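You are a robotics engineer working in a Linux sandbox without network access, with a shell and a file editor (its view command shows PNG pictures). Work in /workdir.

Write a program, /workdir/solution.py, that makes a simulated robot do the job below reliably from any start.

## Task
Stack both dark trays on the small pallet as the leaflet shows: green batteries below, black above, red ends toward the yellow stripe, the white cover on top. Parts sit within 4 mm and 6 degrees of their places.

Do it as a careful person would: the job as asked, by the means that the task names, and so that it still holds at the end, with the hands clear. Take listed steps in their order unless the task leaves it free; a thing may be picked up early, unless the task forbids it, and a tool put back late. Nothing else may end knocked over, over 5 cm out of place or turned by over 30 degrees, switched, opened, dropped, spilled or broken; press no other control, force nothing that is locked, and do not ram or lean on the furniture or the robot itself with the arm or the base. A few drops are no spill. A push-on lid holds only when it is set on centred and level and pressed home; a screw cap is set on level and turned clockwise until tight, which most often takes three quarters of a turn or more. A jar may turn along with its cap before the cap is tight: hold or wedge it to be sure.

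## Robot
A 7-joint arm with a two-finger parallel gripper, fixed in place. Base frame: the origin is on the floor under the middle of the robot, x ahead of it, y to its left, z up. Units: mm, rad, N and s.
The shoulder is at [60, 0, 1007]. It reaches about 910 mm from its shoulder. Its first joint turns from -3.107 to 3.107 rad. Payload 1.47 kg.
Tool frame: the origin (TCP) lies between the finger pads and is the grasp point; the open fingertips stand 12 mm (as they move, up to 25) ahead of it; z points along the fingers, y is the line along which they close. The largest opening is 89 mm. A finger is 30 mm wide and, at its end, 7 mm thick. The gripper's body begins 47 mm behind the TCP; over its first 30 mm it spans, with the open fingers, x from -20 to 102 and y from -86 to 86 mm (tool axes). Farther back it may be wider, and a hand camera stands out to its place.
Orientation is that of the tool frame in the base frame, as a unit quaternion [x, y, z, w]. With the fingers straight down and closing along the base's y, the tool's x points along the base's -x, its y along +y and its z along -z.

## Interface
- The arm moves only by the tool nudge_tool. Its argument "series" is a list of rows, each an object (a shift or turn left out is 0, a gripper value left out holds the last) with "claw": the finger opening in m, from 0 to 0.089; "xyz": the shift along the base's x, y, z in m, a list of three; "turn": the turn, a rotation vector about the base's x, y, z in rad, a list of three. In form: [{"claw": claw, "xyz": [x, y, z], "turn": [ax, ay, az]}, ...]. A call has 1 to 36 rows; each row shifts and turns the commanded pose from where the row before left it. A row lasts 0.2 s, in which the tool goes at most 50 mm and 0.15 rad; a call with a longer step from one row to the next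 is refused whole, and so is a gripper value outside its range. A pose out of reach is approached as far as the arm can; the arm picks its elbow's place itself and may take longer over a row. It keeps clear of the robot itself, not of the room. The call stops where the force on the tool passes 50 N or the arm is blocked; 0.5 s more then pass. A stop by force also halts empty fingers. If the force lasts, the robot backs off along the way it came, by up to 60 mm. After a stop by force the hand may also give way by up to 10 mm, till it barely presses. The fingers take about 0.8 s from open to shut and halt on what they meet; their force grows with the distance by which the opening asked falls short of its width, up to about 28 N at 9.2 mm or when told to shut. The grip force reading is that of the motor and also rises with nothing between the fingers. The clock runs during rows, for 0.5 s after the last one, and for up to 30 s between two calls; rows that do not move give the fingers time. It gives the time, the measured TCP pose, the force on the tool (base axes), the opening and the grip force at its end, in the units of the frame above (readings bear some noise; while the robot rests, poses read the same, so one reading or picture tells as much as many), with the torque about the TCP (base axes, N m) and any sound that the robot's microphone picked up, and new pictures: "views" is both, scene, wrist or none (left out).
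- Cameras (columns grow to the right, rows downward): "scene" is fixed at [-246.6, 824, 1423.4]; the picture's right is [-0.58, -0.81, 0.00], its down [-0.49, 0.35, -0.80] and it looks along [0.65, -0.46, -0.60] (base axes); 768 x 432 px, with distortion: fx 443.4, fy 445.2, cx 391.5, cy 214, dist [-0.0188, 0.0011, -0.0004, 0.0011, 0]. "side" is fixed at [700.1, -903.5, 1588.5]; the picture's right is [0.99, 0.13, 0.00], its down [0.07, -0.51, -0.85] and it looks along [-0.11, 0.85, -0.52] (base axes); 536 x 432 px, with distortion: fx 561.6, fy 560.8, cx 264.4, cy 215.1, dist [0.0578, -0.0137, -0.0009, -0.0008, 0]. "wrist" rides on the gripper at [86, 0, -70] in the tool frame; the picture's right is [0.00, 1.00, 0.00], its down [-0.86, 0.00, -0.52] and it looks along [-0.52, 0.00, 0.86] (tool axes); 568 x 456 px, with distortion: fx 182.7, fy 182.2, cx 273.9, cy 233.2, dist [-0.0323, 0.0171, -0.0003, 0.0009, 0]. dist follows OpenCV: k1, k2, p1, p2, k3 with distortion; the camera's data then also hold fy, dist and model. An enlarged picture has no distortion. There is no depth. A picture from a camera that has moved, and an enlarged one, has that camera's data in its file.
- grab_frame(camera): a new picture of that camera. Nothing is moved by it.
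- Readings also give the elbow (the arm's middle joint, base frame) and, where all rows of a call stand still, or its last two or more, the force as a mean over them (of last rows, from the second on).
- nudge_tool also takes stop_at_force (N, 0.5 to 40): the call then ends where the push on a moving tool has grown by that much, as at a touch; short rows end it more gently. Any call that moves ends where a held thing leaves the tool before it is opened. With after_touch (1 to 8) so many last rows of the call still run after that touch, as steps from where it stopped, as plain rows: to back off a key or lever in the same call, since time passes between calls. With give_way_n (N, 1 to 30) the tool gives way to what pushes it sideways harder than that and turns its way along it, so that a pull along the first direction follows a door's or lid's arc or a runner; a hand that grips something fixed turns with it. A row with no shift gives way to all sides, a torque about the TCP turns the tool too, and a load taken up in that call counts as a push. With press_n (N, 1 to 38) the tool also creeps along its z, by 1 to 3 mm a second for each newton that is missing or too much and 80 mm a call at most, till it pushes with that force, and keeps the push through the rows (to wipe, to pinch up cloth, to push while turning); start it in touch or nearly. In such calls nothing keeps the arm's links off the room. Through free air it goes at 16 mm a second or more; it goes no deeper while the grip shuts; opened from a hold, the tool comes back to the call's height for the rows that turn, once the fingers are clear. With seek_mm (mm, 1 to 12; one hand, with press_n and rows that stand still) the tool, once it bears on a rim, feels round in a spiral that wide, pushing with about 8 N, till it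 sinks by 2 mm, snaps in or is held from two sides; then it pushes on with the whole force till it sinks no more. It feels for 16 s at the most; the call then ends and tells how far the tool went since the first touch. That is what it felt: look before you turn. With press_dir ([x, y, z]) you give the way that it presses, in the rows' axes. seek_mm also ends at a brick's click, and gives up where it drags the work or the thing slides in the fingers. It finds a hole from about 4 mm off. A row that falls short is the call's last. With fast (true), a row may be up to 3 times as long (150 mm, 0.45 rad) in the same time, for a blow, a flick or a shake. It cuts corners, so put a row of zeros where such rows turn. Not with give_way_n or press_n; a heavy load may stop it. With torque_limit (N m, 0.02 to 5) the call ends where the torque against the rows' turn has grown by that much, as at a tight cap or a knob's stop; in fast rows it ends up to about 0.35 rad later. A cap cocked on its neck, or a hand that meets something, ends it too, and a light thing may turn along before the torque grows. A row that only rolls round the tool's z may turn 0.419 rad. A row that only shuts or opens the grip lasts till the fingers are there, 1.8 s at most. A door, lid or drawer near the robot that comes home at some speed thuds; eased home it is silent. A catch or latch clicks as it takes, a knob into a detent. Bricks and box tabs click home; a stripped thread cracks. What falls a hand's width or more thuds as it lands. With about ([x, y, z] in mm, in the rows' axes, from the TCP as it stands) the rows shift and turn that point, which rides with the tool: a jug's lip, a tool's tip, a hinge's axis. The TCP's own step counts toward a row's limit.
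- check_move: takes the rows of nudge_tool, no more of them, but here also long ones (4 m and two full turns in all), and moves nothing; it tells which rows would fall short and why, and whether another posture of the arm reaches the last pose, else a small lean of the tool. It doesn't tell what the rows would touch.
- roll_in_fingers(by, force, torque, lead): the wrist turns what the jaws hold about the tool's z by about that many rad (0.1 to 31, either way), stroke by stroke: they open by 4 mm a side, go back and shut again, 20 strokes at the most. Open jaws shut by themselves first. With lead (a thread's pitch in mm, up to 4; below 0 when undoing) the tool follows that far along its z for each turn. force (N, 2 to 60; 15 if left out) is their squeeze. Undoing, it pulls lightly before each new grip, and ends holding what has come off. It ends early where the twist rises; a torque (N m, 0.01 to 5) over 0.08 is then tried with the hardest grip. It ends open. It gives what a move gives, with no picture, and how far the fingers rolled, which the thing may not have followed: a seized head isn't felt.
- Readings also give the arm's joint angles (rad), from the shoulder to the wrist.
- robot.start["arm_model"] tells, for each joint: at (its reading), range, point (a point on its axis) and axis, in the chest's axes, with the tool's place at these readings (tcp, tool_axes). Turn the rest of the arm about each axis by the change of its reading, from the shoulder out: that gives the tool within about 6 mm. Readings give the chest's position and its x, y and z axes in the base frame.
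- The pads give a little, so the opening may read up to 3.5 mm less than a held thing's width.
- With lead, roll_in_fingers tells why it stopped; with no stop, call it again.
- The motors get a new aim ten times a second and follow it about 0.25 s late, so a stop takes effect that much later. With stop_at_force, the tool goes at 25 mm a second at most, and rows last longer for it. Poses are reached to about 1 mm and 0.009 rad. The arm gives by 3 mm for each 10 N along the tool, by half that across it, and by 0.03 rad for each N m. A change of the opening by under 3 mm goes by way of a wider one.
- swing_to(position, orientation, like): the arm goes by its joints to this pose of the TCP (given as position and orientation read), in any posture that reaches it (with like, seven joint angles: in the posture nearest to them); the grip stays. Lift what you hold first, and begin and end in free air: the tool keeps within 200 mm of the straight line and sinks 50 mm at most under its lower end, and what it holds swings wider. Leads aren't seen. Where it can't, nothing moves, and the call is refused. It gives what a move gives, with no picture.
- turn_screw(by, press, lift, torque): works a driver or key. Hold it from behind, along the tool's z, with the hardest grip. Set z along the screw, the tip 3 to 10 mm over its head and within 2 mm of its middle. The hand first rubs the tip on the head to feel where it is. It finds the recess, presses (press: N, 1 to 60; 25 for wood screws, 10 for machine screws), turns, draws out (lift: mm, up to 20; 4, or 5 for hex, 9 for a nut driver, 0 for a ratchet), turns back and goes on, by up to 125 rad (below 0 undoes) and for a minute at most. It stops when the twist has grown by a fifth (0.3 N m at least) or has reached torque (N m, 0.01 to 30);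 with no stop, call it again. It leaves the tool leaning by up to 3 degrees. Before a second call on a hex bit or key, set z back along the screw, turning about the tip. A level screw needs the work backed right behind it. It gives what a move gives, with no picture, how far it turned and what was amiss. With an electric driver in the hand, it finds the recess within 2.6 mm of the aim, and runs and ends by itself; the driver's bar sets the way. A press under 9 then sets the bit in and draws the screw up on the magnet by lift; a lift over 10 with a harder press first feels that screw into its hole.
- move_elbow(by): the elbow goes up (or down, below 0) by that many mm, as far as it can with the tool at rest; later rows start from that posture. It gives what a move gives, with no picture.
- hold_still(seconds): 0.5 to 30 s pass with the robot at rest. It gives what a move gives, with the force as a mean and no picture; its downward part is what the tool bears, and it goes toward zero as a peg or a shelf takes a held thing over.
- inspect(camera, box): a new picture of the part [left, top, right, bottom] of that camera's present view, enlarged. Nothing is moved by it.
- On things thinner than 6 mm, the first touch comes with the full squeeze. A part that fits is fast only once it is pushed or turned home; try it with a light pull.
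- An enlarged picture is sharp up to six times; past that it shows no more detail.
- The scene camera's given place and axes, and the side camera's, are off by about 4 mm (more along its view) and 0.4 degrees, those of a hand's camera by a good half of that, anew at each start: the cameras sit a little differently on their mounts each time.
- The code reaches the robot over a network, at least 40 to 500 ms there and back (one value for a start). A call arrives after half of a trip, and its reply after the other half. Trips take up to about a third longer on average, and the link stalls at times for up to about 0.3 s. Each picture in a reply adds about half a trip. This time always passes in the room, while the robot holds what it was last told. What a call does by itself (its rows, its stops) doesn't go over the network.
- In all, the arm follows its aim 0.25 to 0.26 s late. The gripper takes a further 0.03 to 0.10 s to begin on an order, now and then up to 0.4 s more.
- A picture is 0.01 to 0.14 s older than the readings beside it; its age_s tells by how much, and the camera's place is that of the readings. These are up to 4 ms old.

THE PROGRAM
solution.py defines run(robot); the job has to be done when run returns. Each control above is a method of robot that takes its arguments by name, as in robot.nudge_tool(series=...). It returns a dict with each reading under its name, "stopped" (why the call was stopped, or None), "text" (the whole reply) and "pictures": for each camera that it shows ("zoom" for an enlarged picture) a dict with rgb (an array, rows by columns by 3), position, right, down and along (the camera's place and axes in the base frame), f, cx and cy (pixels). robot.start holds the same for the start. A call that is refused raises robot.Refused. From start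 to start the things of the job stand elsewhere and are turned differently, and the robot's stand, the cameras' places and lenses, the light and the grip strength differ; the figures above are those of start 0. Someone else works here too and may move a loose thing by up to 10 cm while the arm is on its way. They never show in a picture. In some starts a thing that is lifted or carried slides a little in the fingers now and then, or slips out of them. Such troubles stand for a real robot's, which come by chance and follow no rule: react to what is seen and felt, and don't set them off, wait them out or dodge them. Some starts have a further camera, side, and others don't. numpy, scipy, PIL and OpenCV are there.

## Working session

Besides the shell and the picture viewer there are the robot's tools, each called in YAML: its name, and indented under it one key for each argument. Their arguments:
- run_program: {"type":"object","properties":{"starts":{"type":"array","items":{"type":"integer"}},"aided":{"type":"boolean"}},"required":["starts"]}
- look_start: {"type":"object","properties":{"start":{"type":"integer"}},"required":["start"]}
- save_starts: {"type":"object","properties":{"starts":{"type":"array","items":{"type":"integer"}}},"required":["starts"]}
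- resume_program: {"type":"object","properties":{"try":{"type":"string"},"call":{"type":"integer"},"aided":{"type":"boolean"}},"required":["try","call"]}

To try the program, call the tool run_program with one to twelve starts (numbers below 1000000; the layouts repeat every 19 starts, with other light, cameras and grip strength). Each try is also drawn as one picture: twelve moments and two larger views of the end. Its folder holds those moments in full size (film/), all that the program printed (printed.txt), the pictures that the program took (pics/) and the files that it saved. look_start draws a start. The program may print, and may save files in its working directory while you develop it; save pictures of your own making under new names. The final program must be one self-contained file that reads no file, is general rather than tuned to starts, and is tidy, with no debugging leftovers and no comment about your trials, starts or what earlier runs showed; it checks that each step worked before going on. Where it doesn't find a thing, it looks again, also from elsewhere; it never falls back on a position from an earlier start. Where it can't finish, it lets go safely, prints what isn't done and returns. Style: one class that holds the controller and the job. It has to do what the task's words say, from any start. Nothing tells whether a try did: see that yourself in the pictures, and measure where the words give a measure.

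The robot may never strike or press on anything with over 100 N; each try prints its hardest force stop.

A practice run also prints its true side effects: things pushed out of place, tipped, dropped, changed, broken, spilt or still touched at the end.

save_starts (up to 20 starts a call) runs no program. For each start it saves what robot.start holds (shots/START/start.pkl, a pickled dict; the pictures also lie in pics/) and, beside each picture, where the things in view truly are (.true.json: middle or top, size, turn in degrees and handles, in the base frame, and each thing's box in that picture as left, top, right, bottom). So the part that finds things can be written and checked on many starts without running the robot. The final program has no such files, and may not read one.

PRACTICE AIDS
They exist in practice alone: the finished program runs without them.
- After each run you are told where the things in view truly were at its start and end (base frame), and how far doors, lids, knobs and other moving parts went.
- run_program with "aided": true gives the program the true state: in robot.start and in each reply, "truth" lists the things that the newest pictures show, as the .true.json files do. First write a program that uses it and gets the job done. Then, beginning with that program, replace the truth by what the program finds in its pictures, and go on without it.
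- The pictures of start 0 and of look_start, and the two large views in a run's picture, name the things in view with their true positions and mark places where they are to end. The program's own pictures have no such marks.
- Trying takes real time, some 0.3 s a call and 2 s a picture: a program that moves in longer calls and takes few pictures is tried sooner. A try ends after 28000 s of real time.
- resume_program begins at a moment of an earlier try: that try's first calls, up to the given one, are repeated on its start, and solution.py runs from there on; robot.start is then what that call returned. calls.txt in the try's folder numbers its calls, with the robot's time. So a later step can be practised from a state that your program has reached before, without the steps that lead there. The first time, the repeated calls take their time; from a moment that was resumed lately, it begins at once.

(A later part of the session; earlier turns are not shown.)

run_program:
  starts: [17,0,4,1,13,3,7,9]

```text
start 17: the program ran to its end; ended at 591 s after 271 calls; force stops 0; side effects: none; picture: runs/010_start17/film.png
truly, at the start (base frame, mm): dark pocket tray middle [709.0, 373.0, 780.0], turned 106.0 degrees; slim green battery middle [376.0, 340.0, 769.0], turned -121.0 degrees; slim green battery middle [333.0, 250.0, 769.0], turned 15.0 degrees; slim green battery middle [299.0, 484.0, 769.0], turned 135.0 degrees; slim green battery middle [434.0, 463.0, 769.0], turned 132.0 degrees; dark pocket tray middle [553.0, -273.0, 780.0], turned -87.0 degrees; slim black battery middle [397.0, -171.0, 769.0], turned 11.0 degrees; slim black battery middle [252.0, -222.0, 769.0], turned 82.0 degrees; slim black battery middle [505.0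, -450.0, 769.0], turned 93.0 degrees; slim black battery middle [385.0, -404.0, 769.0], turned 112.0 degrees; stack cover middle [341.0, 40.0, 759.0], turned -85.0 degrees; small pallet middle [525.0, 50.0, 763.0], turned -90.0 degrees; leaflet middle [780.0, -29.0, 873.0], turned -84.0 degrees
truly, at the end (base frame, mm): dark pocket tray middle [526.0, 50.0, 820.0], turned 90.0 degrees; slim green battery middle [527.0, -26.0, 821.0], turned 0.0 degrees; slim green battery middle [526.0, 125.0, 821.0], turned 0.0 degrees; slim green battery middle [527.0, 25.0, 821.0], turned 0.0 degrees; slim green battery middle [527.0, 75.0, 821.0], turned 0.0 degrees; dark pocket tray middle [528.0, 50.0, 893.0], turned -90.0 degrees; slim black battery middle [528.0, 124.0, 894.0], turned 0.0 degrees; slim black battery middle [528.0, 74.0, 894.0], turned 1.0 degrees; slim black battery middle [528.0, 25.0, 894.0], turned 1.0 degrees; slim black battery middle [527.0, -25.0, 894.0], turned 0.0 degrees; stack cover middle [528.0, 50.0, 945.0], turned 90.0 degrees; small pallet middle [525.0, 50.0, 763.0], turned -90.0 degrees; leaflet middle [780.0, -29.0, 873.0], turned -84.0 degrees
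a tray: it is no longer where it was seen
a tray: something is in the way

start 0: the program ran to its end; ended at 754 s after 344 calls; force stops 0; side effects: none; picture: runs/010_start0/film.png
truly, at the start (base frame, mm): dark pocket tray middle [341.0, 678.0, 780.0], turned 97.0 degrees; slim green battery middle [301.0, 374.0, 769.0], turned 130.0 degrees; slim green battery middle [129.0, 621.0, 769.0], turned 27.0 degrees; slim green battery middle [233.0, 489.0, 769.0], turned 135.0 degrees; slim green battery middle [359.0, 441.0, 769.0], turned 136.0 degrees; dark pocket tray middle [856.0, 78.0, 780.0], turned -111.0 degrees; slim black battery middle [618.0, 110.0, 769.0], turned -102.0 degrees; slim black battery middle [716.0, 223.0, 769.0], turned -159.0 degrees; slim black battery middle [722.0, -25.0, 769.0], turned -37.0 degrees; slim black battery middle [578.0, 36.0, 769.0], turned 136.0 degrees; stack cover middle [468.0, 211.0, 759.0], turned -50.0 degrees
truly, at the end (base frame, mm): dark pocket tray middle [584.0, 372.0, 820.0], turned 135.0 degrees; slim green battery middle [566.0, 389.0, 821.0], turned 46.0 degrees; slim green battery middle [602.0, 355.0, 821.0], turned 45.0 degrees; slim green battery middle [532.0, 425.0, 821.0], turned 46.0 degrees; slim green battery middle [637.0, 319.0, 821.0], turned 45.0 degrees; dark pocket tray middle [584.0, 371.0, 893.0], turned -45.0 degrees; slim black battery middle [530.0, 425.0, 894.0], turned 46.0 degrees; slim black battery middle [602.0, 353.0, 894.0], turned 45.0 degrees; slim black battery middle [744.0, -169.0, 752.0], turned -76.0 degrees; slim black battery middle [566.0, 389.0, 894.0], turned 46.0 degrees; stack cover middle [468.0, 211.0, 759.0], turned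 -50.0 degrees; small pallet middle [583.0, 371.0, 763.0], turned -45.0 degrees
a tray: it slipped out of the fingers
a green battery: it slipped out of the fingers
a green battery: it slipped out of the fingers
a green battery: it is no longer where it was seen
a black battery: it slipped out of the fingers
a black battery: it slipped out of the fingers
a black battery: it is no longer where it was seen
crash ^^^^^^^^^^^^^^^^^^^^^^^^^^^^^^^^^^^^^
  File "solution.py", line 1061, in g
    try: r=f(self,*a,**k)
           ~^^^^^^^^^^^^^
  File "solution.py", line 998, in place
    raise RuntimeError(f'{NAMES[kind]} could not be put in its place')
RuntimeError: a black battery could not be put in its place

start 4: the program ran to its end; ended at 434 s after 219 calls; force stops 0; side effects: none; picture: runs/010_start4/film.png
truly, at the start (base frame, mm): dark pocket tray middle [292.0, 617.0, 780.0], turned -150.0 degrees; slim green battery middle [413.0, 557.0, 769.0], turned -142.0 degrees; slim green battery middle [369.0, 351.0, 769.0], turned -156.0 degrees; slim green battery middle [279.0, 421.0, 769.0], turned 54.0 degrees; slim green battery middle [321.0, 287.0, 769.0], turned 138.0 degrees; dark pocket tray middle [861.0, 170.0, 780.0], turned -2.0 degrees; slim black battery middle [585.0, 42.0, 769.0], turned 30.0 degrees; slim black battery middle [675.0, 54.0, 769.0], turned 42.0 degrees; slim black battery middle [781.0, 11.0, 769.0], turned 130.0 degrees; slim black battery middle [789.0, -137.0, 769.0], turned -105.0 degrees; stack cover middle [482.0, 187.0, 759.0], turned -50.0 degrees
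truly, at the end (base frame, mm): dark pocket tray middle [620.0, 338.0, 820.0], turned 135.0 degrees; slim green battery middle [672.0, 284.0, 821.0], turned 46.0 degrees; slim green battery middle [638.0, 320.0, 821.0], turned 45.0 degrees; slim green battery middle [567.0, 392.0, 821.0], turned 45.0 degrees; slim green battery middle [603.0, 355.0, 821.0], turned 45.0 degrees; dark pocket tray middle [620.0, 337.0, 893.0], turned -45.0 degrees; slim black battery middle [571.0, 398.0, 952.0], turned 45.0 degrees; slim black battery middle [565.0, 390.0, 894.0], turned 45.0 degrees; slim black battery middle [781.0, 11.0, 769.0], turned 130.0 degrees; slim black battery middle [789.0, -137.0, 769.0], turned -105.0 degrees; stack cover middle [482.0, 187.0, 759.0], turned -50.0 degrees; small pallet middle [619.0, 336.0, 763.0], turned -45.0 degrees; leaflet middle [884.0, 496.0, 873.0], turned -48.0 degrees
a black battery: it is no longer where it was seen
a black battery: the arm fell short
crash oses + poses[-1:] * rest, touch)
           ~~~~~~~~~~~^^^^^^^^^^^^^^^^^^^^^^^^^^^^^^^^^^
  File "solution.py", line 1061, in g
    try: r=f(self,*a,**k)
           ~^^^^^^^^^^^^^
  File "solution.py", line 698, in follow
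    raise RuntimeError('the arm fell short')
RuntimeError: the arm fell short

start 1: the program ran to its end; ended at 495 s after 250 calls; force stops 0; side effects: none; picture: runs/010_start1/film.png
truly, at the start (base frame, mm): dark pocket tray middle [313.0, 514.0, 780.0], turned -39.0 degrees; slim green battery middle [323.0, 289.0, 769.0], turned 41.0 degrees; slim green battery middle [254.0, 359.0, 769.0], turned -129.0 degrees; slim green battery middle [209.0, 276.0, 769.0], turned -51.0 degrees; slim green battery middle [111.0, 426.0, 769.0], turned 34.0 degrees; dark pocket tray middle [843.0, 147.0, 780.0], turned 39.0 degrees; slim black battery middle [512.0, 2.0, 769.0], turned 57.0 degrees; slim black battery middle [667.0, 21.0, 769.0], turned 156.0 degrees; slim black battery middle [579.0, -60.0, 769.0], turned 69.0 degrees; slim black battery middle [699.0, -151.0, 769.0], turned -101.0 degrees; stack cover middle [393.0, 130.0, 759.0], turned -32.0 degrees
truly, at the end (base frame, mm): dark pocket tray middle [548.0, 265.0, 820.0], turned -45.0 degrees; slim green battery middle [531.0, 283.0, 821.0], turned 45.0 degrees; slim green battery middle [602.0, 212.0, 821.0], turned 46.0 degrees; slim green battery middle [567.0, 248.0, 821.0], turned 45.0 degrees; slim green battery middle [495.0, 318.0, 821.0], turned 45.0 degrees; dark pocket tray middle [549.0, 265.0, 893.0], turned 135.0 degrees; slim black battery middle [497.0, 318.0, 894.0], turned 44.0 degrees; slim black battery middle [603.0, 212.0, 894.0], turned 45.0 degrees; slim black battery middle [567.0, 248.0, 894.0], turned 45.0 degrees; slim black battery middle [532.0, 283.0, 894.0], turned 44.0 degrees; stack cover middle [550.0, 265.0, 945.0], turned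 135.0 degrees; small pallet middle [548.0, 265.0, 763.0], turned -45.0 degrees; leaflet middle [675.0, 523.0, 873.0], turned -40.0 degrees

start 13: the program ran to its end; ended at 218 s after 105 calls; force stops 0; side effects: none; picture: runs/010_start13/film.png
truly, at the start (base frame, mm): dark pocket tray middle [419.0, 688.0, 780.0], turned 67.0 degrees; slim green battery middle [345.0, 408.0, 769.0], turned 93.0 degrees; slim green battery middle [238.0, 342.0, 769.0], turned -150.0 degrees; slim green battery middle [204.0, 427.0, 769.0], turned -152.0 degrees; slim green battery middle [101.0, 534.0, 769.0], turned -38.0 degrees; dark pocket tray middle [820.0, 112.0, 780.0], turned -157.0 degrees; slim black battery middle [564.0, 97.0, 769.0], turned 29.0 degrees; slim black battery middle [624.0, -12.0, 769.0], turned -21.0 degrees; slim black battery middle [507.0, 10.0, 769.0], turned -54.0 degrees; slim black battery middle [720.0, -132.0, 769.0], turned 106.0 degrees; stack cover middle [436.0, 202.0, 759.0], turned -42.0 degrees; small pallet middle [548.0, 336.0, 763.0], turned -45.0 degrees
truly, at the end (base frame, mm): dark pocket tray middle [419.0, 688.0, 780.0], turned 67.0 degrees; slim green battery middle [502.0, 395.0, 879.0], turned 46.0 degrees; slim green battery middle [238.0, 342.0, 769.0], turned -150.0 degrees; slim green battery middle [204.0, 427.0, 769.0], turned -152.0 degrees; slim green battery middle [495.0, 388.0, 821.0], turned 45.0 degrees; dark pocket tray middle [548.0, 336.0, 820.0], turned 135.0 degrees; slim black battery middle [564.0, 97.0, 769.0], turned 29.0 degrees; slim black battery middle [624.0, -12.0, 769.0], turned -21.0 degrees; slim black battery middle [507.0, 10.0, 769.0], turned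 -54.0 degrees; slim black battery middle [720.0, -132.0, 769.0], turned 106.0 degrees; stack cover middle [436.0, 202.0, 759.0], turned -42.0 degrees; small pallet middle [548.0, 336.0, 763.0], turned -45.0 degrees; leaflet middle [714.0, 508.0, 873.0], turned -41.0 degrees
a green battery: it is no longer where it was seen
a green battery: the arm fell short
crash oses + poses[-1:] * rest, touch)
           ~~~~~~~~~~~^^^^^^^^^^^^^^^^^^^^^^^^^^^^^^^^^^
  File "solution.py", line 1061, in g
    try: r=f(self,*a,**k)
           ~^^^^^^^^^^^^^
  File "solution.py", line 698, in follow
    raise RuntimeError('the arm fell short')
RuntimeError: the arm fell short

start 3: the program ran to its end; ended at 519 s after 242 calls; force stops 0; side effects: none; picture: runs/010_start3/film.png
truly, at the start (base frame, mm): dark pocket tray middle [315.0, 735.0, 780.0], turned -166.0 degrees; slim green battery middle [198.0, 478.0, 769.0], turned -134.0 degrees; slim green battery middle [64.0, 640.0, 769.0], turned -83.0 degrees; slim green battery middle [104.0, 550.0, 769.0], turned 32.0 degrees; slim green battery middle [146.0, 505.0, 769.0], turned 40.0 degrees; dark pocket tray middle [795.0, 223.0, 780.0], turned 32.0 degrees; slim black battery middle [564.0, 278.0, 769.0], turned 142.0 degrees; slim black battery middle [532.0, 187.0, 769.0], turned -127.0 degrees; slim black battery middle [686.0, 46.0, 769.0], turned 125.0 degrees; slim black battery middle [560.0, 53.0, 769.0], turned -28.0 degrees; stack cover middle [331.0, 348.0, 759.0], turned -47.0 degrees
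truly, at the end (base frame, mm): dark pocket tray middle [479.0, 478.0, 820.0], turned 135.0 degrees; slim green battery middle [497.0, 461.0, 821.0], turned 45.0 degrees; slim green battery middle [532.0, 426.0, 821.0], turned 45.0 degrees; slim green battery middle [427.0, 531.0, 821.0], turned 45.0 degrees; slim green battery middle [462.0, 495.0, 821.0], turned 45.0 degrees; dark pocket tray middle [479.0, 479.0, 893.0], turned 135.0 degrees; slim black battery middle [426.0, 532.0, 894.0], turned 46.0 degrees; slim black battery middle [499.0, 463.0, 952.0], turned 45.0 degrees; slim black battery middle [461.0, 497.0, 894.0], turned 46.0 degrees; slim black battery middle [497.0, 463.0, 894.0], turned 45.0 degrees; stack cover middle [331.0, 348.0, 759.0], turned -47.0 degrees; small pallet middle [478.0, 478.0, 763.0], turned -45.0 degrees; leaflet middle [768.0, 624.0, 873.0], turned -43.0 degrees
a black battery: the arm fell short
crash oses + poses[-1:] * rest, touch)
           ~~~~~~~~~~~^^^^^^^^^^^^^^^^^^^^^^^^^^^^^^^^^^
  File "solution.py", line 1061, in g
    try: r=f(self,*a,**k)
           ~^^^^^^^^^^^^^
  File "solution.py", line 698, in follow
    raise RuntimeError('the arm fell short')
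RuntimeError: the arm fell short

start 7: the program ran to its end; ended at 647 s after 261 calls; force stops 0; side effects: none; picture: runs/010_start7/film.png
truly, at the start (base frame, mm): dark pocket tray middle [423.0, 646.0, 780.0], turned 61.0 degrees; slim green battery middle [341.0, 399.0, 769.0], turned -139.0 degrees; slim green battery middle [180.0, 467.0, 769.0], turned 138.0 degrees; slim green battery middle [244.0, 504.0, 769.0], turned -70.0 degrees; slim green battery middle [164.0, 686.0, 769.0], turned -127.0 degrees; dark pocket tray middle [908.0, 149.0, 780.0], turned -26.0 degrees; slim black battery middle [671.0, 188.0, 769.0], turned -143.0 degrees; slim black battery middle [611.0, 19.0, 769.0], turned -34.0 degrees; slim black battery middle [725.0, 51.0, 769.0], turned -76.0 degrees; slim black battery middle [769.0, -78.0, 769.0], turned 43.0 degrees; stack cover middle [413.0, 251.0, 759.0], turned -44.0 degrees; small pallet middle [583.0, 371.0, 763.0], turned -45.0 degrees
truly, at the end (base frame, mm): dark pocket tray middle [583.0, 372.0, 820.0], turned -45.0 degrees; slim green battery middle [636.0, 319.0, 821.0], turned 45.0 degrees; slim green battery middle [531.0, 427.0, 821.0], turned 45.0 degrees; slim green battery middle [567.0, 390.0, 821.0], turned 44.0 degrees; slim green battery middle [601.0, 355.0, 821.0], turned 45.0 degrees; dark pocket tray middle [583.0, 374.0, 893.0], turned -45.0 degrees; slim black battery middle [637.0, 321.0, 894.0], turned 46.0 degrees; slim black battery middle [566.0, 392.0, 894.0], turned 45.0 degrees; slim black battery middle [531.0, 427.0, 894.0], turned 45.0 degrees; slim black battery middle [602.0, 356.0, 894.0], turned 45.0 degrees; stack cover middle [582.0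, 373.0, 945.0], turned 135.0 degrees; small pallet middle [583.0, 372.0, 763.0], turned -45.0 degrees; leaflet middle [855.0, 514.0, 873.0], turned -42.0 degrees
a tray: the fingers landed on something

start 9: the program ran to its end; ended at 656 s after 314 calls; force stops 0; side effects: none; picture: runs/010_start9/film.png
truly, at the start (base frame, mm): dark pocket tray middle [335.0, 649.0, 780.0], turned -45.0 degrees; slim green battery middle [341.0, 368.0, 769.0], turned 50.0 degrees; slim green battery middle [324.0, 472.0, 769.0], turned 77.0 degrees; slim green battery middle [199.0, 420.0, 769.0], turned 46.0 degrees; slim green battery middle [216.0, 526.0, 769.0], turned 137.0 degrees; dark pocket tray middle [825.0, 140.0, 780.0], turned -6.0 degrees; slim black battery middle [529.0, 72.0, 769.0], turned 53.0 degrees; slim black battery middle [771.0, -90.0, 769.0], turned 47.0 degrees; slim black battery middle [612.0, 25.0, 769.0], turned -10.0 degrees; slim black battery middle [640.0, -64.0, 769.0], turned 49.0 degrees; stack cover middle [409.0, 201.0, 759.0], turned -52.0 degrees
truly, at the end (base frame, mm): dark pocket tray middle [548.0, 335.0, 820.0], turned -45.0 degrees; slim green battery middle [566.0, 317.0, 821.0], turned 45.0 degrees; slim green battery middle [530.0, 353.0, 821.0], turned 44.0 degrees; slim green battery middle [496.0, 389.0, 821.0], turned 45.0 degrees; slim green battery middle [602.0, 281.0, 821.0], turned 45.0 degrees; dark pocket tray middle [548.0, 336.0, 893.0], turned 134.0 degrees; slim black battery middle [490.0, 95.0, 759.0], turned 43.0 degrees; slim black battery middle [565.0, 319.0, 894.0], turned 45.0 degrees; slim black battery middle [495.0, 391.0, 894.0], turned 45.0 degrees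; slim black battery middle [531.0, 355.0, 894.0], turned 45.0 degrees; stack cover middle [408.0, 201.0, 759.0], turned -51.0 degrees; small pallet middle [548.0, 336.0, 763.0], turned -45.0 degrees
a black battery: it slipped out of the fingers
a black battery: it is no longer where it was seen
crash ^^^^^^^^^^^^^^^^^^^^^^^^^^^^^^^^^^^^^
  File "solution.py", line 1061, in g
    try: r=f(self,*a,**k)
           ~^^^^^^^^^^^^^
  File "solution.py", line 998, in place
    raise RuntimeError(f'{NAMES[kind]} could not be put in its place')
RuntimeError: a black battery could not be put in its place
```

```bash
cd /workdir; for s in 17 0 4 13 3 7 9; do echo "=== $s"; grep -n -B4 -A2 '!!' runs/010_start$s/trace.txt | grep -v 'File \|\^\^\|~~\|try:\|raise\|self\.' | cut -c1-230; done | head -220
```

```text
=== 17
3-[15 36s] leaflet ['[686.1 -40.5 738.2] yaw -84.0 up [45.2  4.7 89.1]']
4-[23 58s] survey black [ 252.  -224.5  738. ] 81 q1.34 | tray [ 555.9 -277.1  736.6] 92 q1.36 | tray [711.6 372.2 737.1] 106 q1.45 | black [ 385.9 -405.6  738. ] 112 q1.57 | green [334.5 248.1 738.1] 15 q1.61 | green [435.9 461.6
5-[23 58s] plan tray [ 555.9 -277.1  736.6] cost 0.0 w 83.3 open 89.0 tip [ 0.  0. 17.] z [   0.    0. -100.] twists 31 -6 (2.6s)
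6-[25 68s] plan none 0
7:[25 68s] !! approach it is no longer where it was seen | w 88.6 F [-0.5, -0.9, 0.7] | 
8-[27 73s] recovered
9-[27 73s] plan tray [711.6 372.2 737.1] cost 0.5 w 83.3 open 89.0 tip [ 0.   0.  19.4] z [  0.  -17.4 -98.5] twists -14 -6 (0.8s)
--
60-[140 313s] survey black [ 252.5 -224.4  738. ] 82 q1.37 | tray [ 555.5 -277.1  737.2] 92 q1.38 | black [ 385.8 -405.3  738. ] 112 q1.58 | black [ 506.4 -451.3  738.4] 93 q1.71 | cover [342.8  28.5 738. ] 95 q1.73 | black [ 398.
61-[140 313s] plan tray [ 555.5 -277.1  737.2] cost 0.0 w 83.3 open 89.0 tip [ 0.  0. 17.] z [   0.    0. -100.] twists 32 -6 (0.6s)
62-[142 321s] plan tray [ 553.5 -273.   736.8] cost 0.0 w 83.3 open 89.0 tip [ 0.  0. 17.] z [   0.    0. -100.] twists 32 -6 (0.5s)
63-[144 330s] follow 29 touch d [-0.9 -1.2 19.5] r [-0.5 -0.1 -0. ] F [0.0, 1.5, 0.8] stopped in row 27: the force on the tool changed by as much as was asked; the commanded pose now lies on the row's line, as far along as the too
64:[144 330s] !! approach something is in the way | w 88.9 F [0.0, 1.5, 0.8] | clock: 329.6 ; position: [552.6, -274.2, 832.9] ; orientation: [1.0, 0.023, 0.001, 0.004] ; wrist_force: [0.0, 1.5, 0.8] ; torque: [-0.06, 0.02, 0.03] 
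65-[146 333s] recovered
66-[146 333s] plan tray [ 553.5 -273.   736.8] cost 0.0 w 83.3 open 89.0 tip [ 0.  0. 17.] z [   0.    0. -100.] twists 32 -6 (0.5s)
=== 0
6-[25 67s] plan tray [342.1 677.8 738.1] cost 0.5 w 83.3 open 89.0 tip [ 0.   0.  19.4] z [  0.  -17.4 -98.5] twists -60 10 (0.7s)
7-[28 76s] measure#2 tray sup 0.56 [340.7 677.2 738.8] yaw 97.6 up [ -0.  -0. 100.] d [-1.4 -0.7  0.7] r [ 0.  -0.   0.2] 
8-[31 81s] settled d [-0.4  0.6  0. ] r [ 0.4 -0.2 -0.2]
9-[33 86s] shut 83.2 27.4 F [-0.4, 1.0, 0.3]
10:[34 89s] !! follow it slipped out of the fingers | w 0.4 F [0.2, -0.4, 0.0] | clock: 88.6 ; position: [336.9, 677.5, 792.7] ; orientation: [0.994, 0.068, 0.089, -0.004] ; wrist_force: [0.2, -0.4, 0.0] ; torque: [0.01, 0.01, 0.0
11-[36 92s] recovered
12-[36 92s] plan tray [340.7 677.2 738.8] cost 0.5 w 83.3 open 89.0 tip [ 0.   0.  19.4] z [  0.  -17.4 -98.5] twists -60 10 (1.8s)
--
23-[59 143s] plan green [129.7 620.7 738.6] cost 0.0 w 25 open 37 tip [ 0.  0. 28.] z [   0.    0. -100.] twists -56 3 (0.2s)
24-[62 149s] measure#6 green sup 0.93 [129.8 620.5 738.9] yaw 27.5 up [  0.   0. 100.] d [ 0.1 -0.2  0.2] r [-0.  0. -0.] 
25-[63 151s] settled d [-0.5  0.2  0.1] r [-0.3  0.2  0.1]
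26-[65 156s] shut 24.8 27.9 F [0.3, 0.6, 0.0]
27:[67 162s] !! follow it slipped out of the fingers | w 0.2 F [1.8, -2.3, 0.1] | clock: 162.0 ; position: [443.1, 500.8, 939.5] ; orientation: [0.939, 0.344, 0.0, 0.001] ; wrist_force: [1.8, -2.3, 0.1] ; torque: [0.13, 0.21, -0.0
28-[69 166s] recovered
29-[69 166s] plan green [360.  440.3 738.7] cost 0.0 w 25 open 37 tip [ 0.  0. 28.] z [   0.    0. -100.] twists 80 3 (1.2s)
30-[71 172s] plan green [360.1 440.3 738.7] cost 0.0 w 25 open 37 tip [ 0.  0. 28.] z [   0.    0. -100.] twists 80 3 (0.2s)
31-[74 178s] measure#7 green sup 0.96 [360.4 440.6 739.1] yaw 136.2 up [ -0.   0. 100.] d [0.3 0.2 0.4] r [-0.  -0.   0.1] 
32-[76 182s] settled d [0.1 0.4 0.2] r [-0.2 -0.2  0.3]
33-[78 187s] shut 24.8 27.7 F [0.3, -1.9, -0.1]
34:[80 191s] !! follow it slipped out of the fingers | w 0.2 F [1.2, -0.9, 0.0] | clock: 190.6 ; position: [381.7, 440.9, 938.7] ; orientation: [0.464, 0.886, 0.002, 0.002] ; wrist_force: [1.2, -0.9, 0.0] ; torque: [0.06, 0.03, 0.
35-[82 194s] recovered
36-[82 194s] plan green [234.4 488.4 738.8] cost 0.0 w 25 open 37 tip [ 0.  0. 28.] z [   0.    0. -100.] twists 64 3 (0.9s)
--
44-[101 232s] measure#10 green sup 0.94 [532.2 425.2 791.9] yaw 45.9 up [  1.2  -1.4 100. ] d [ 0.   0.5 -0.5] r [1.1 0.3 0.5] 
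45-[101 232s] SEATED green d [0.  0.9 2.8] r [0.1 1.  0.8]
46-[101 232s] plan green [129.8 620.5 738.9] cost 0.0 w 25 open 37 tip [ 0.  0. 28.] z [   0.    0. -100.] twists -56 8 (0.5s)
47-[103 238s] plan none 0
48:[103 238s] !! approach it is no longer where it was seen | w 88.8 F [-0.6, -0.8, -0.7] | 
49-[105 242s] recovered
50-[105 242s] plan green [301.7 372.9 738.7] cost 0.0 w 25 open 37 tip [ 0.  0. 28.] z [   0.    0. -100.] twists 73 8 (0.5s)
--
103-[210 453s] plan black [618.6 110.7 738.6] cost 0.0 w 25 open 37 tip [ 0.  0. 28.] z [   0.    0. -100.] twists -113 3 (0.2s)
104-[213 460s] measure#27 black sup 0.94 [618.6 110.8 738.8] yaw -101.8 up [ -0.   0. 100.] d [-0.   0.1  0.1] r [ 0.  -0.  -0.2] 
105-[214 461s] settled d [0.5 0.5 0.3] r [-0.1  0.1  0.2]
106-[216 466s] shut 25.0 28.5 F [-0.5, 0.5, 1.1]
107:[218 470s] !! follow it slipped out of the fingers | w 0.0 F [1.0, 0.4, 4.1] | clock: 470.5 ; position: [621.8, 112.6, 970.5] ; orientation: [-0.632, 0.775, -0.004, 0.007] ; wrist_force: [1.0, 0.4, 4.1] ; torque: [0.0, 0.01, -
108-[220 474s] recovered
109-[220 474s] plan black [722.4 -25.2 738.6] cost 0.0 w 25 open 37 tip [ 0.  0. 28.] z [   0.    0. -100.] twists -35 3 (0.6s)
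110-[222 479s] plan black [722.2 -24.2 738.6] cost 0.0 w 25 open 37 tip [ 0.  0. 28.] z [   0.    0. -100.] twists -35 3 (0.2s)
111-[225 485s] measure#28 black sup 0.94 [721.8 -24.5 738.9] yaw -36.5 up [  0.   0. 100.] d [-0.4 -0.3  0.3] r [0.  0.  0.2] 
112-[228 490s] settled d [ 0.3  0.3 -0.3] r [0.2 0.3 0.1]
113-[230 495s] shut 24.9 27.9 F [0.9, -0.4, -1.0]
114:[232 500s] !! follow it slipped out of the fingers | w 0.2 F [0.1, 2.4, 0.8] | clock: 499.9 ; position: [701.8, 132.6, 1013.3] ; orientation: [0.995, -0.102, 0.001, -0.001] ; wrist_force: [0.1, 2.4, 0.8] ; torque: [-0.19, -0.0
115-[234 504s] recovered
116-[234 504s] plan black [618.6 110.8 738.8] cost 0.0 w 25 open 37 tip [ 0.  0. 28.] z [   0.    0. -100.] twists -113 3 (0.4s)
--
124-[254 547s] measure#31 black sup 0.75 [530.2 426.  865.6] yaw 45.6 up [ 1.3 -3.  99.9] d [-0.4  1.5 -0.4] r [2.  0.5 0.4] 
125-[254 547s] SEATED black d [-2.1  0.5  1.2] r [0.7 1.7 0.5]
126-[254 547s] plan black [721.8 -24.5 738.9] cost 0.0 w 25 open 37 tip [ 0.  0. 28.] z [   0.    0. -100.] twists -34 8 (0.3s)
127-[256 552s] plan none 0
128:[256 552s] !! approach it is no longer where it was seen | w 88.8 F [0.5, 0.1, 0.4] | 
129-[258 557s] recovered
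130-[258 557s] plan black [578.2  35.7 738.8] cost 0.1 w 25 open 37 tip [ 0.  0. 28.] z [   0.    0. -100.] twists 133 8 (0.3s)
--
156-[328 714s] plan none 0
157-[336 734s] survey cover [468.7 211.  738. ] 130 q1.98
158-[336 734s] plan none 0
159-[344 754s] survey cover [468.5 210.9 738. ] 130 q2.00
160:[344 754s] !! place a black battery could not be put in its place | w 88.7 F [0.2, 0.4, 0.1] | 
161:[344 754s] !! CRASH Traceback (most recent call last):
=== 4
82-[190 380s] measure#25 black sup 0.83 [566.9 392.7 887. ] yaw 44.7 up [  1.5  -0.8 100. ] d [-0.1 -0.6 -0.4] r [ 0.7 -0.3 -0.1] Fz -4.2 w 24.8
83-[194 385s] settled d [0.5 0.  0.5] r [ 0.  -0.2  0.1]
84-[195 388s] follow 15 touch d [ 0.3 -1.5 12.4] r [-0.1  0.1  0.1] F [-1.1, -0.7, -1.8] stopped in row 11: the force on the tool changed by as much as was asked; the commanded pose now lies on the row's line, as far along as the 
85-[201 396s] measure#26 black sup 0.60 [569.4 391.1 886.7] yaw 43.9 up [-5.7  1.7 99.8] d [ 0.5 -1.6 -1. ] r [-1.  -3.2 -0.8] 
86:[201 396s] !! NOT SEATED black d [ 1.7 -0.  24.5] r [ 1.6 -3.  -0.7]
87-[201 396s] plan black [569.4 391.1 886.7] cost 0.0 w 25 open 37 tip [ 0.  0. 28.] z [   0.    0. -100.] twists 6 7 (0.9s)
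88-[203 398s] plan none 0
89:[203 398s] !! approach it is no longer where it was seen | w 88.5 F [-0.1, 0.2, 0.6] | 
90-[205 403s] recovered
91-[205 403s] plan black [583.7  42.5 737.7] cost 0.0 w 25 open 37 tip [ 0.  0. 28.] z [   0.    0. -100.] twists 24 7 (0.6s)
92-[207 408s] plan black [583.9  41.8 737.7] cost 0.0 w 25 open 37 tip [ 0.  0. 28.] z [   0.    0. -100.] twists 25 7 (0.2s)
93-[210 414s] measure#27 black sup 0.91 [583.7  41.5 738. ] yaw 30.0 up [  0.   0. 100.] d [-0.3 -0.3  0.3] r [ 0.  -0.   0.2] 
94-[213 418s] settled d [-0.1 -0.3 -0.2] r [-0.   0.1 -0. ]
95-[215 423s] shut 24.5 27.7 F [-0.7, -0.2, 0.8]
96:[217 430s] !! follow the arm fell short | w 24.5 F [-3.9, -4.6, 21.0] | 
97:[219 434s] !! follow the arm fell short | w 33.5 F [-0.5, -0.7, 0.0] | 
98:[219 434s] !! CRASH Traceback (most recent call last):
=== 13
29-[76 164s] measure#9 green sup 0.92 [495.6 390.6 812.7] yaw 45.4 up [ -0.5   1.1 100. ] d [0.2 0.3 0.1] r [-0.4 -0.3  0.1] Fz -3.3 w 24.6
30-[80 170s] settled d [-0.1 -1.4 -0.2] r [-0.1  0.2 -0. ]
31-[81 172s] follow 14 touch d [ 0.4  0.2 13.1] r [-0.2  0.2 -0.1] F [0.3, -0.7, -1.2] stopped in row 10: the force on the tool changed by as much as was asked; the commanded pose now lies on the row's line, as far along as the to
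32-[87 180s] measure#10 green sup 0.61 [495.5 388.  805.7] yaw 45.8 up [  1.1  -0.9 100. ] d [ 1.  -2.7 -5.4] r [0.4 0.6 0.3] 
33:[87 180s] !! NOT SEATED green d [ 2.4 -1.3 18.6] r [-0.1  0.8  0.2]
34-[87 180s] plan green [495.5 388.  805.7] cost 0.0 w 25 open 37 tip [ 0.  0. 28.] z [   0.    0. -100.] twists 4 4 (1.1s)
35-[89 183s] plan none 0
36:[89 183s] !! approach it is no longer where it was seen | w 88.4 F [0.1, -1.4, 0.4] | 
37-[91 188s] recovered
38-[91 188s] plan green [343.8 408.8 737.9] cost 0.0 w 25 open 37 tip [ 0.  0. 28.] z [   0.    0. -100.] twists 38 4 (0.4s)
39-[93 192s] plan green [345.3 408.  738.4] cost 0.0 w 25 open 37 tip [ 0.  0. 28.] z [   0.    0. -100.] twists 38 4 (0.2s)
40-[96 199s] measure#11 green sup 0.96 [345.5 407.1 738.8] yaw 93.1 up [ -0.   0. 100.] d [ 0.2 -0.8  0.4] r [-0.  -0.   0.2] 
41-[99 203s] settled d [ 0.9  0.2 -0.5] r [-0.1 -0.1  0.1]
42-[101 208s] shut 24.9 27.9 F [1.1, 0.7, -0.6]
43:[103 214s] !! follow the arm fell short | w 24.9 F [-2.8, -2.5, 26.3] | 
44:[105 218s] !! follow the arm fell short | w 33.9 F [-0.4, 0.6, 0.9] | 
45:[105 218s] !! CRASH Traceback (most recent call last):
=== 3
96-[221 468s] measure#29 black sup 0.89 [495.4 459.8 902.6] yaw 44.7 up [ -1.1   1.  100. ] d [ 1.2  0.7 -0.6] r [-0.5 -0.1  0.3] Fz -4.3 w 24.9
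97-[223 471s] settled d [ 0.   0.2 -0.7] r [ 0.4  0.  -0.1]
98-[224 474s] follow 14 touch d [1.1 1.7 8.6] r [-0.2  0.  -0.1] F [-0.6, 0.0, -2.3] stopped in row 13: the force on the tool changed by as much as was asked; the commanded pose now lies on the row's line, as far along as the tool
99-[229 481s] measure#30 black sup 0.78 [498.5 464.  866.3] yaw 45.0 up [-2.3 -2.5 99.9] d [1.6 2.2 1.4] r [ 1.7 -1.3  0.3] 
100:[229 481s] !! NOT SEATED black d [-0.7  4.5  1.9] r [2.  0.1 0.2]
101-[229 481s] plan black [532.5 186.4 738.8] cost 0.9 w 25 open 37 tip [ 0.  0. 28.] z [   0.    0. -100.] twists -148 -2 (0.4s)
102-[231 490s] plan black [532.6 187.7 738.4] cost 0.9 w 25 open 37 tip [ 0.  0. 28.] z [   0.    0. -100.] twists -149 -2 (0.2s)
103-[234 496s] measure#31 black sup 0.93 [532.4 188.5 738.6] yaw -127.0 up [ -0.  -0. 100.] d [-0.2  0.9  0.2] r [-0.   0.   0.2] 
104-[235 498s] settled d [ 0.4 -0.4  0. ] r [ 0.3  0.2 -0.3]
105-[237 503s] shut 24.9 23.9 F [0.8, 0.3, 0.2]
106:[240 515s] !! follow the arm fell short | w 24.9 F [-2.2, -5.8, 21.8] | 
107:[242 519s] !! follow the arm fell short | w 33.5 F [0.2, 0.2, -0.5] | 
108:[242 519s] !! CRASH Traceback (most recent call last):
=== 7
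6-[26 78s] plan tray [422.8 645.3 736.2] cost 1.7 w 33.3 open 39.3 tip [-25.   0.  17.] z [   0.    0. -100.] twists 90 7 (0.7s)
7-[29 88s] measure#2 tray sup 0.63 [422.9 644.4 737.2] yaw 61.0 up [  0.   0. 100.] d [ 0.1 -0.9  1. ] r [-0.  0. -0.] 
8-[30 90s] settled d [ 0.1 -0.3 -0.6] r [0.1 0.1 0.2]
9-[31 94s] follow 13 touch d [ 0.5 -0.2  3.9] r [0.1 0.1 0.2] F [0.1, -0.2, -0.3] stopped in row 13: the force on the tool changed by as much as was asked; the commanded pose now lies on the row's line, as far along as the tool go
10:[31 94s] !! pick the fingers landed on something | w 38.9 F [0.1, -0.2, -0.3] | clock: 94.2 ; position: [411.3, 622.4, 782.6] ; orientation: [0.249, 0.969, 0.004, 0.0] ; wrist_force: [0.1, -0.2, -0.3] ; torque: [-0.03, 0.01, 0.
11-[33 98s] recovered
12-[33 98s] plan tray [422.9 644.4 737.2] cost 1.7 w 33.3 open 39.3 tip [-25.   0.  17.] z [   0.    0. -100.] twists 90 7 (2.6s)
=== 9
88-[207 419s] plan black [528.7  69.8 737.9] cost 0.0 w 25 open 37 tip [ 0.  0. 28.] z [   0.    0. -100.] twists 44 7 (0.3s)
89-[210 426s] measure#27 black sup 0.89 [528.4  69.5 738.2] yaw 52.4 up [  0.   0. 100.] d [-0.3 -0.3  0.3] r [-0.   0.  -0.1] 
90-[212 429s] settled d [-0.   0.6 -0.1] r [ 0.   0.3 -0.3]
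91-[214 434s] shut 24.7 28.3 F [0.3, -0.4, 0.0]
92:[216 437s] !! follow it slipped out of the fingers | w 0.1 F [-0.2, 1.4, 2.9] | clock: 437.3 ; position: [528.1, 73.6, 973.3] ; orientation: [0.898, 0.44, 0.007, 0.003] ; wrist_force: [-0.2, 1.4, 2.9] ; torque: [-0.05, -0.06, 0
93-[218 441s] recovered
94-[218 441s] plan black [639.7 -67.3 738. ] cost 0.0 w 25 open 37 tip [ 0.  0. 28.] z [   0.    0. -100.] twists 55 7 (0.6s)
--
102-[241 486s] measure#30 black sup 0.81 [532.3 355.2 867. ] yaw 44.4 up [-3.  -3.4 99.9] d [2.2 2.1 1.2] r [ 2.1 -1.6  0.1] 
103-[241 486s] SEATED black d [-0.   3.5  3.4] r [2.6 0.2 0.1]
104-[241 486s] plan black [528.4  69.5 738.2] cost 0.0 w 25 open 37 tip [ 0.  0. 28.] z [   0.    0. -100.] twists 44 12 (0.3s)
105-[243 490s] plan none 0
106:[243 490s] !! approach it is no longer where it was seen | w 89.0 F [-0.2, 0.7, 0.1] | 
107-[245 495s] recovered
108-[245 495s] plan black [771.  -92.4 738.1] cost 0.4 w 25 open 37 tip [ 0.  0. 28.] z [   0.    0. -100.] twists 54 12 (0.2s)
--
127-[298 612s] plan none 0
128-[306 633s] survey cover [408.9 200.  737.9] 128 q1.71
129-[306 633s] plan none 0
130-[314 656s] survey cover [409.  199.9 737.9] 128 q1.75
131:[314 656s] !! place a black battery could not be put in its place | w 88.9 F [0.2, 1.3, 0.0] | 
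132:[314 656s] !! CRASH Traceback (most recent call last):
```

View /workdir/runs/010_start17/film.png

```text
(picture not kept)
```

```bash
cd /workdir; grep survey runs/010_start0/trace.txt | cut -c1-420; echo; sed -n 74,86p runs/010_start4/trace.txt | cut -c1-200; echo; sed -n 18,33p runs/010_start13/trace.txt | cut -c1-200; echo; for s in 17 0 4 1 13 3 7 9; do echo "== $s"; grep 'Fz' runs/010_start$s/trace.txt | sed -E 's/.*measure#([0-9]+) ([a-z]+) sup ([0-9.]+).* d (\[[^]]*\]) r (\[[^]]*\]) (.*)/\1 \2 \3 \4 \5 \6/' | tr -s ' ' | paste -sd'|' ; done
```

```text
[23 60s] survey tray [857.7  77.7 737.8] 69 q1.56 | tray [341.8 678.4 737. ] 97 q1.57 | green [129.8 622.1 738. ] 27 q1.58 | black [717.9 223.  738.5] -158 q1.68 | green [235.  489.3 738.8] 135 q1.69 | green [360.  440.3 738.7] 136 q1.69 | black [619.7 109.8 738.6] -102 q1.71 | black [722.8 -24.4 738.6] -36 q1.71 | black [578.7  35.8 738.7] 136 q1.75 | green [301.8 373.6 738.6] 130 q1.75 | cover [469.  211.2 738. ] 1
[312 673s] survey cover [468.6 211.  738. ] 130 q2.00
[320 694s] survey cover [468.8 211.3 738. ] 130 q1.99
[328 714s] survey cover [468.6 211.2 738. ] 130 q1.99
[336 734s] survey cover [468.7 211.  738. ] 130 q1.98
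[344 754s] survey cover [468.5 210.9 738. ] 130 q2.00

[175 359s] settled d [-0.3  1.   0. ] r [ 0.  0. -0.]
[176 361s] follow 15 touch d [-0.2  0.  23.1] r [ 0.2 -0.   0.1] F [0.2, -1.1, -2.8] stopped in row 5: the force on the tool changed by as much as was asked; the commanded pose now lies on the row's l
[178 363s] measure#23 black sup 0.85 [568.6 393.9 896.5] yaw 44.8 up [  0.3  -0.4 100. ] d [ 0.1 -0.4 -0.8] r [ 0.1 -0.1 -0.1] Fz -4.0 w 24.8
[182 368s] settled d [ 0.  -0.1  0.3] r [-0.2 -0.3  0.3]
[183 371s] follow 15 touch d [-1.  -0.6 12.4] r [-0.1  0.5 -0.2] F [1.2, 0.0, -1.0] stopped in row 11: the force on the tool changed by as much as was asked; the commanded pose now lies on the row's l
[185 373s] measure#24 black sup 0.80 [568.3 390.9 886.4] yaw 44.1 up [ -0.4   0.8 100. ] d [-0.1  0.8  0.8] r [-0.7  0.2  0.3] Fz -3.4 w 24.8
[187 376s] settled d [-0.6  0.3 -0.3] r [0.1 0.2 0.1]
[188 378s] follow 14 touch d [-1.4  1.  11.8] r [0.1 0.4 0.1] F [-0.3, -0.1, -1.0] stopped in row 11: the force on the tool changed by as much as was asked; the commanded pose now lies on the row's li
[190 380s] measure#25 black sup 0.83 [566.9 392.7 887. ] yaw 44.7 up [  1.5  -0.8 100. ] d [-0.1 -0.6 -0.4] r [ 0.7 -0.3 -0.1] Fz -4.2 w 24.8
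[194 385s] settled d [0.5 0.  0.5] r [ 0.  -0.2  0.1]
[195 388s] follow 15 touch d [ 0.3 -1.5 12.4] r [-0.1  0.1  0.1] F [-1.1, -0.7, -1.8] stopped in row 11: the force on the tool changed by as much as was asked; the commanded pose now lies on the row's
[201 396s] measure#26 black sup 0.60 [569.4 391.1 886.7] yaw 43.9 up [-5.7  1.7 99.8] d [ 0.5 -1.6 -1. ] r [-1.  -3.2 -0.8] 
[201 396s] !! NOT SEATED black d [ 1.7 -0.  24.5] r [ 1.6 -3.  -0.7]

[52 125s] settled d [ 1.5 -1.3  0. ] r [ 0.3  0.5 -0. ]
[54 129s] shut 24.6 27.8 F [0.4, 0.2, 0.2]
[57 136s] measure#6 green sup 0.87 [496.4 390.1 822.9] yaw 45.4 up [  0.5   1.6 100. ] d [ 0.8  0.5 -0.8] r [-0.2 -0.8  0.1] Fz -3.8 w 24.6
[61 142s] settled d [-0.2 -0.5 -0.5] r [-0.3  0.3  0. ]
[62 145s] follow 14 touch d [ 0.1 -0.5 13.4] r [-0.3 -0.2  0. ] F [-0.2, 0.4, -2.6] stopped in row 10: the force on the tool changed by as much as was asked; the commanded pose now lies on the row's l
[64 147s] measure#7 green sup 0.90 [494.1 389.4 812. ] yaw 45.8 up [  0.5   0.3 100. ] d [ 0.1 -0.4 -0.2] r [ 0.5 -0.4 -0.1] Fz -3.6 w 24.6
[68 152s] settled d [0.9 0.2 0.3] r [-0.2  0.1  0.2]
[69 155s] follow 15 touch d [-0.2 -0.4 13.6] r [-0.2  0.2  0.2] F [-0.8, 1.0, -2.3] stopped in row 11: the force on the tool changed by as much as was asked; the commanded pose now lies on the row's l
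[71 157s] measure#8 green sup 0.88 [494.9 388.9 812.1] yaw 45.9 up [ -0.3   1.1 100. ] d [-0.4  0.3  0.3] r [-0.5 -0.2 -0. ] Fz -3.5 w 24.6
[73 160s] settled d [-0.5  0.1  0.5] r [ 0.2  0.  -0. ]
[74 162s] follow 15 touch d [ 0.8 -0.7 13.1] r [-0.3  0.2 -0.2] F [0.4, -0.2, -1.4] stopped in row 11: the force on the tool changed by as much as was asked; the commanded pose now lies on the row's l
[76 164s] measure#9 green sup 0.92 [495.6 390.6 812.7] yaw 45.4 up [ -0.5   1.1 100. ] d [0.2 0.3 0.1] r [-0.4 -0.3  0.1] Fz -3.3 w 24.6
[80 170s] settled d [-0.1 -1.4 -0.2] r [-0.1  0.2 -0. ]
[81 172s] follow 14 touch d [ 0.4  0.2 13.1] r [-0.2  0.2 -0.1] F [0.3, -0.7, -1.2] stopped in row 10: the force on the tool changed by as much as was asked; the commanded pose now lies on the row's l
[87 180s] measure#10 green sup 0.61 [495.5 388.  805.7] yaw 45.8 up [  1.1  -0.9 100. ] d [ 1.  -2.7 -5.4] r [0.4 0.6 0.3] 
[87 180s] !! NOT SEATED green d [ 2.4 -1.3 18.6] r [-0.1  0.8  0.2]

== 17
3 tray 0.71 [-0.8 0. 1.3] [ 0.5 -0.6 0.1] Fz -3.8 w 82.5|6 green 0.95 [-0.5 0.2 -1.3] [ 0.3 -0.6 0.2] Fz -3.8 w 24.7|9 green 0.87 [ 2.5 -0.2 -1.3] [ 0.5 -0.6 0. ] Fz -3.7 w 24.6|12 green 0.92 [ 2.6 0.1 -2.6] [ 0.5 -0.3 0.3] Fz -2.5 w 24.6|15 green 0.82 [1.9 0.3 2.1] [ 0.2 -1.2 0.2] Fz -2.8 w 24.7|18 tray 0.69 [-0.7 0.3 0.8] [ 0.2 0.2 -0. ] Fz -2.1 w 82.4|21 black 0.89 [-0.3 0.3 2.8] [ 0.2 -0.8 0.3] Fz -3.4 w 24.8|24 black 0.90 [ 1.3 -0. -0.7] [0.4 0. 0.4] Fz -3.7 w 24.8|27 black 0.88 [ 1.4 0.2 -0.4] [0.2 0.1 0.2] Fz -4.2 w 25.0|30 black 0.83 [2.4 0.5 2.2] [-0.1 -1. 0.3] Fz -2.0 w 24.8|33 cover 0.80 [-1.4 0.2 -0.1] [-0.7 -0.1 0. ] Fz -1.9 w 14.1
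== 0
4 tray 0.49 [-4.5 -0.8 4.9] [ 2.2 -3.6 0.7] Fz -2.8 w 83.1|9 green 0.94 [ 1.1 0.4 -1.5] [ 0.4 -0.5 0.5] Fz -3.1 w 25.0|12 green 0.87 [ 0.7 -0.3 -1.3] [ 1.1 -0.8 0.2] Fz -3.3 w 24.8|13 green 0.87 [-0.2 1.3 0.5] [-1.2 -0.4 0.1] Fz -3.9 w 24.8|16 green 0.93 [-1.2 0.6 -0.1] [ 0.2 -1.1 0.3] Fz -2.9 w 24.7|17 green 0.90 [-0.6 0.7 0.5] [-0.4 -0.5 0. ] Fz -3.2 w 24.7|20 green 0.90 [ 1.8 0.9 -0.7] [-0.4 -0.6 0.4] Fz -2.2 w 24.6|21 green 0.87 [-0.2 0.6 -0.1] [-0.4 -0.2 -0.2] Fz -2.4 w 24.6|22 green 0.87 [-0.3 0. 0.2] [-0. -0.4 -0.2] Fz -3.7 w 24.6|25 tray 0.74 [0.1 1. 1.1] [-0.3 0.3 0.1] Fz -2.3 w 82.5|30 black 0.83 [1.3 0.1 3.3] [ 0.8 -0.9 0.4] Fz -3.1 w 24.8|33 black 0.82 [0.7 0.5 0.8] [ 0.2 -0.3 0.7] Fz -3.3 w 24.8|36 black 0.89 [-1.5 -0.6 0.1] [0.6 0.2 0. ] Fz -3.7 w 24.7
== 4
3 tray 0.58 [ 0.1 -0.1 1. ] [0.3 0.8 0.1] Fz -2.8 w 82.8|6 green 0.82 [ 0.9 0.9 -1.8] [-0.7 -0.7 0.5] Fz -3.6 w 24.8|7 green 0.83 [ 0.2 -0.1 0. ] [ 0.3 0.1 -0.1] Fz -3.2 w 24.8|10 green 0.84 [-1.9 -0.4 -0.4] [ 0.6 -4.8 0.3] Fz -2.6 w 24.8|13 green 0.83 [ 1. 0.9 -1.7] [-0.9 -0.4 0.1] Fz -3.7 w 25.1|16 green 0.94 [-0.8 -0.7 -2.6] [ 0.9 -1.2 0.4] Fz -3.8 w 24.7|19 tray 0.55 [-1. 0.4 2. ] [-1.4 0.3 -0. ] Fz -3.0 w 4.1|22 black 0.88 [ 1.1 -0.5 -2.3] [ 0.9 -0.4 0.3] Fz -2.7 w 24.8|23 black 0.85 [ 0.1 -0.4 -0.8] [ 0.1 -0.1 -0.1] Fz -4.0 w 24.8|24 black 0.80 [-0.1 0.8 0.8] [-0.7 0.2 0.3] Fz -3.4 w 24.8|25 black 0.83 [-0.1 -0.6 -0.4] [ 0.7 -0.3 -0.1] Fz -4.2 w 24.8
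== 1
3 tray 0.65 [-0.5 -1. -0.1] [-0.3 -0.5 -0.1] Fz -2.0 w 82.8|6 green 0.96 [ 0.3 -0.1 -1.4] [-0.3 -0.8 -0.3] Fz -3.2 w 24.9|9 green 0.96 [-0. -0.4 -2. ] [-0.1 -0.6 -0.4] Fz -3.9 w 25.0|12 green 0.93 [ 0.6 -0.4 -2.4] [-0.5 -0.7 -0.6] Fz -2.9 w 24.6|15 green 0.90 [-0.1 -0.1 -1.6] [ 0.8 -0.9 0.6] Fz -3.5 w 24.6|18 tray 0.69 [ 0.6 -0.9 0.6] [-0.2 0.1 -0. ] Fz -2.2 w 33.0|21 black 0.87 [-0.1 -0.9 0.5] [ 0.4 -0.5 -0.9] Fz -3.8 w 25.0|24 black 0.89 [ 0.1 -0.5 -1.3] [-0.2 -0.8 -0.6] Fz -3.1 w 24.7|27 black 0.94 [-0. 0.2 -1.6] [-0.8 -0.5 -0.5] Fz -2.2 w 24.7|30 black 0.72 [ 1. 0.2 -0.6] [-0.7 3.6 -0.4] Fz -3.2 w 24.8|33 cover 0.72 [ 1.3 -0.3 -0. ] [-0.1 -0.1 0.1] Fz -0.7 w 13.9
== 13
3 tray 0.71 [-2.2 -2.3 1.6] [1.9 0.1 0.6] Fz -2.8 w 3.9|6 green 0.87 [ 0.8 0.5 -0.8] [-0.2 -0.8 0.1] Fz -3.8 w 24.6|7 green 0.90 [ 0.1 -0.4 -0.2] [ 0.5 -0.4 -0.1] Fz -3.6 w 24.6|8 green 0.88 [-0.4 0.3 0.3] [-0.5 -0.2 -0. ] Fz -3.5 w 24.6|9 green 0.92 [0.2 0.3 0.1] [-0.4 -0.3 0.1] Fz -3.3 w 24.6
== 3
3 tray 0.69 [ 0.8 -0.3 3.4] [0.9 0.5 0.2] Fz -3.0 w 82.9|6 green 0.91 [-0.9 0.9 -2. ] [-0.7 -0.6 0.2] Fz -4.2 w 24.7|9 green 0.91 [-0.7 0.3 -3.1] [ 0.2 -0.7 0.2] Fz -3.1 w 24.7|10 green 0.88 [ 1.4 -0.6 0.5] [ 0.3 0.9 -0.4] Fz -3.4 w 24.7|13 green 0.83 [-0.1 -0. -0.9] [ 0.6 -0.8 0.1] Fz -3.0 w 24.7|14 green 0.88 [0.1 1. 0.1] [-1.2 0.1 0.1] Fz -3.2 w 24.7|17 green 0.90 [ 0.8 0.6 -1.7] [-0.3 -0.3 0. ] Fz -3.0 w 24.6|20 tray 0.68 [-0.2 -0.9 3.3] [2.1 0.2 0.3] Fz -3.5 w 4.1|23 black 0.89 [ 1.5 0.2 -2. ] [ 0.2 -0.4 0.3] Fz -3.3 w 24.6|26 black 0.94 [-1.5 0.8 -1.2] [-0.8 -0.8 0.1] Fz -3.7 w 24.8|29 black 0.89 [ 1.2 0.7 -0.6] [-0.5 -0.1 0.3] Fz -4.3 w 24.9
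== 7
4 tray 0.67 [-0.2 0.1 2.7] [0.9 0.2 0.2] Fz -2.6 w 32.8|7 green 0.91 [-0.4 -0.2 1. ] [ 0.4 -1.3 0. ] Fz -3.5 w 24.8|10 green 0.88 [-1.4 0.3 -2.2] [-0.2 -0.6 0.1] Fz -3.3 w 24.6|13 green 0.89 [ 0.1 -0.6 -1.8] [ 1.1 0.4 -0. ] Fz -4.4 w 24.7|16 green 0.93 [ 2. -0.3 -1.9] [ 0.5 -1.1 0.1] Fz -3.0 w 24.8|19 tray 0.72 [-0.6 1.4 3.1] [-1. 0.2 -0.1] Fz -2.8 w 4.0|22 black 0.92 [-0.5 0.4 -1. ] [-0.2 -0.4 0.2] Fz -3.0 w 24.7|25 black 0.89 [ 0.9 0.9 -0.2] [-0.5 -0. 0.3] Fz -4.3 w 25.1|28 black 0.73 [-1.4 -0.3 2.3] [ 0.4 -1. -0. ] Fz -3.3 w 24.8|31 black 0.95 [-2.3 0.8 -1.6] [-0.3 -0.2 0.7] Fz -3.6 w 24.9|34 cover 0.64 [ 0.4 -0.2 -0.1] [0.7 0.3 0.3] Fz -2.1 w 14.3
== 9
3 tray 0.50 [4.2 0.4 6.4] [-0.1 0. 0.2] Fz -2.5 w 82.7|4 tray 0.50 [-0.3 -0.2 0.4] [ 0.5 -2.3 -0.1] Fz -2.4 w 82.7|5 tray 0.46 [-0.5 -0.2 0.5] [ 1.1 -3.2 -0.5] Fz -2.7 w 83.2|6 tray 0.38 [-5.4 -0.1 0.8] [-0.1 -3. -1.1] Fz -2.4 w 82.8|9 green 0.88 [-0.3 0.2 -0.8] [ 0.5 -0.5 0.4] Fz -4.1 w 24.9|12 green 0.89 [ 2.8 -0.1 -2.5] [ 0.8 -0.7 0.3] Fz -2.9 w 24.8|15 green 0.87 [-0.9 -0.3 -4. ] [ 0.8 -0.6 0.2] Fz -3.0 w 24.7|18 green 0.90 [-0.3 0.2 -1.9] [ 0.2 -0.3 0.4] Fz -3.3 w 24.7|21 tray 0.70 [-0.3 1.2 1.1] [-1.7 -0.1 -0. ] Fz -2.7 w 3.9|24 black 0.93 [-2.7 -0.2 -0.8] [ 0.6 -0.4 0.4] Fz -3.2 w 24.8|25 black 0.92 [ 0.7 0.3 -1.3] [-0.2 -0.2 0. ] Fz -3.4 w 24.8|29 black 0.83 [ 0.1 0. -1.3] [ 0.4 -0.4 0.4] Fz -3.4 w 24.8|32 black 0.67 [ 0.5 0.2 -1.8] [0.5 3. 0.3] Fz -4.7 w 24.9|33 black 0.80 [-0.5 -0.7 -1.2] [ 1.2 -4.1 -0.2] Fz -3.7 w 24.9
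```

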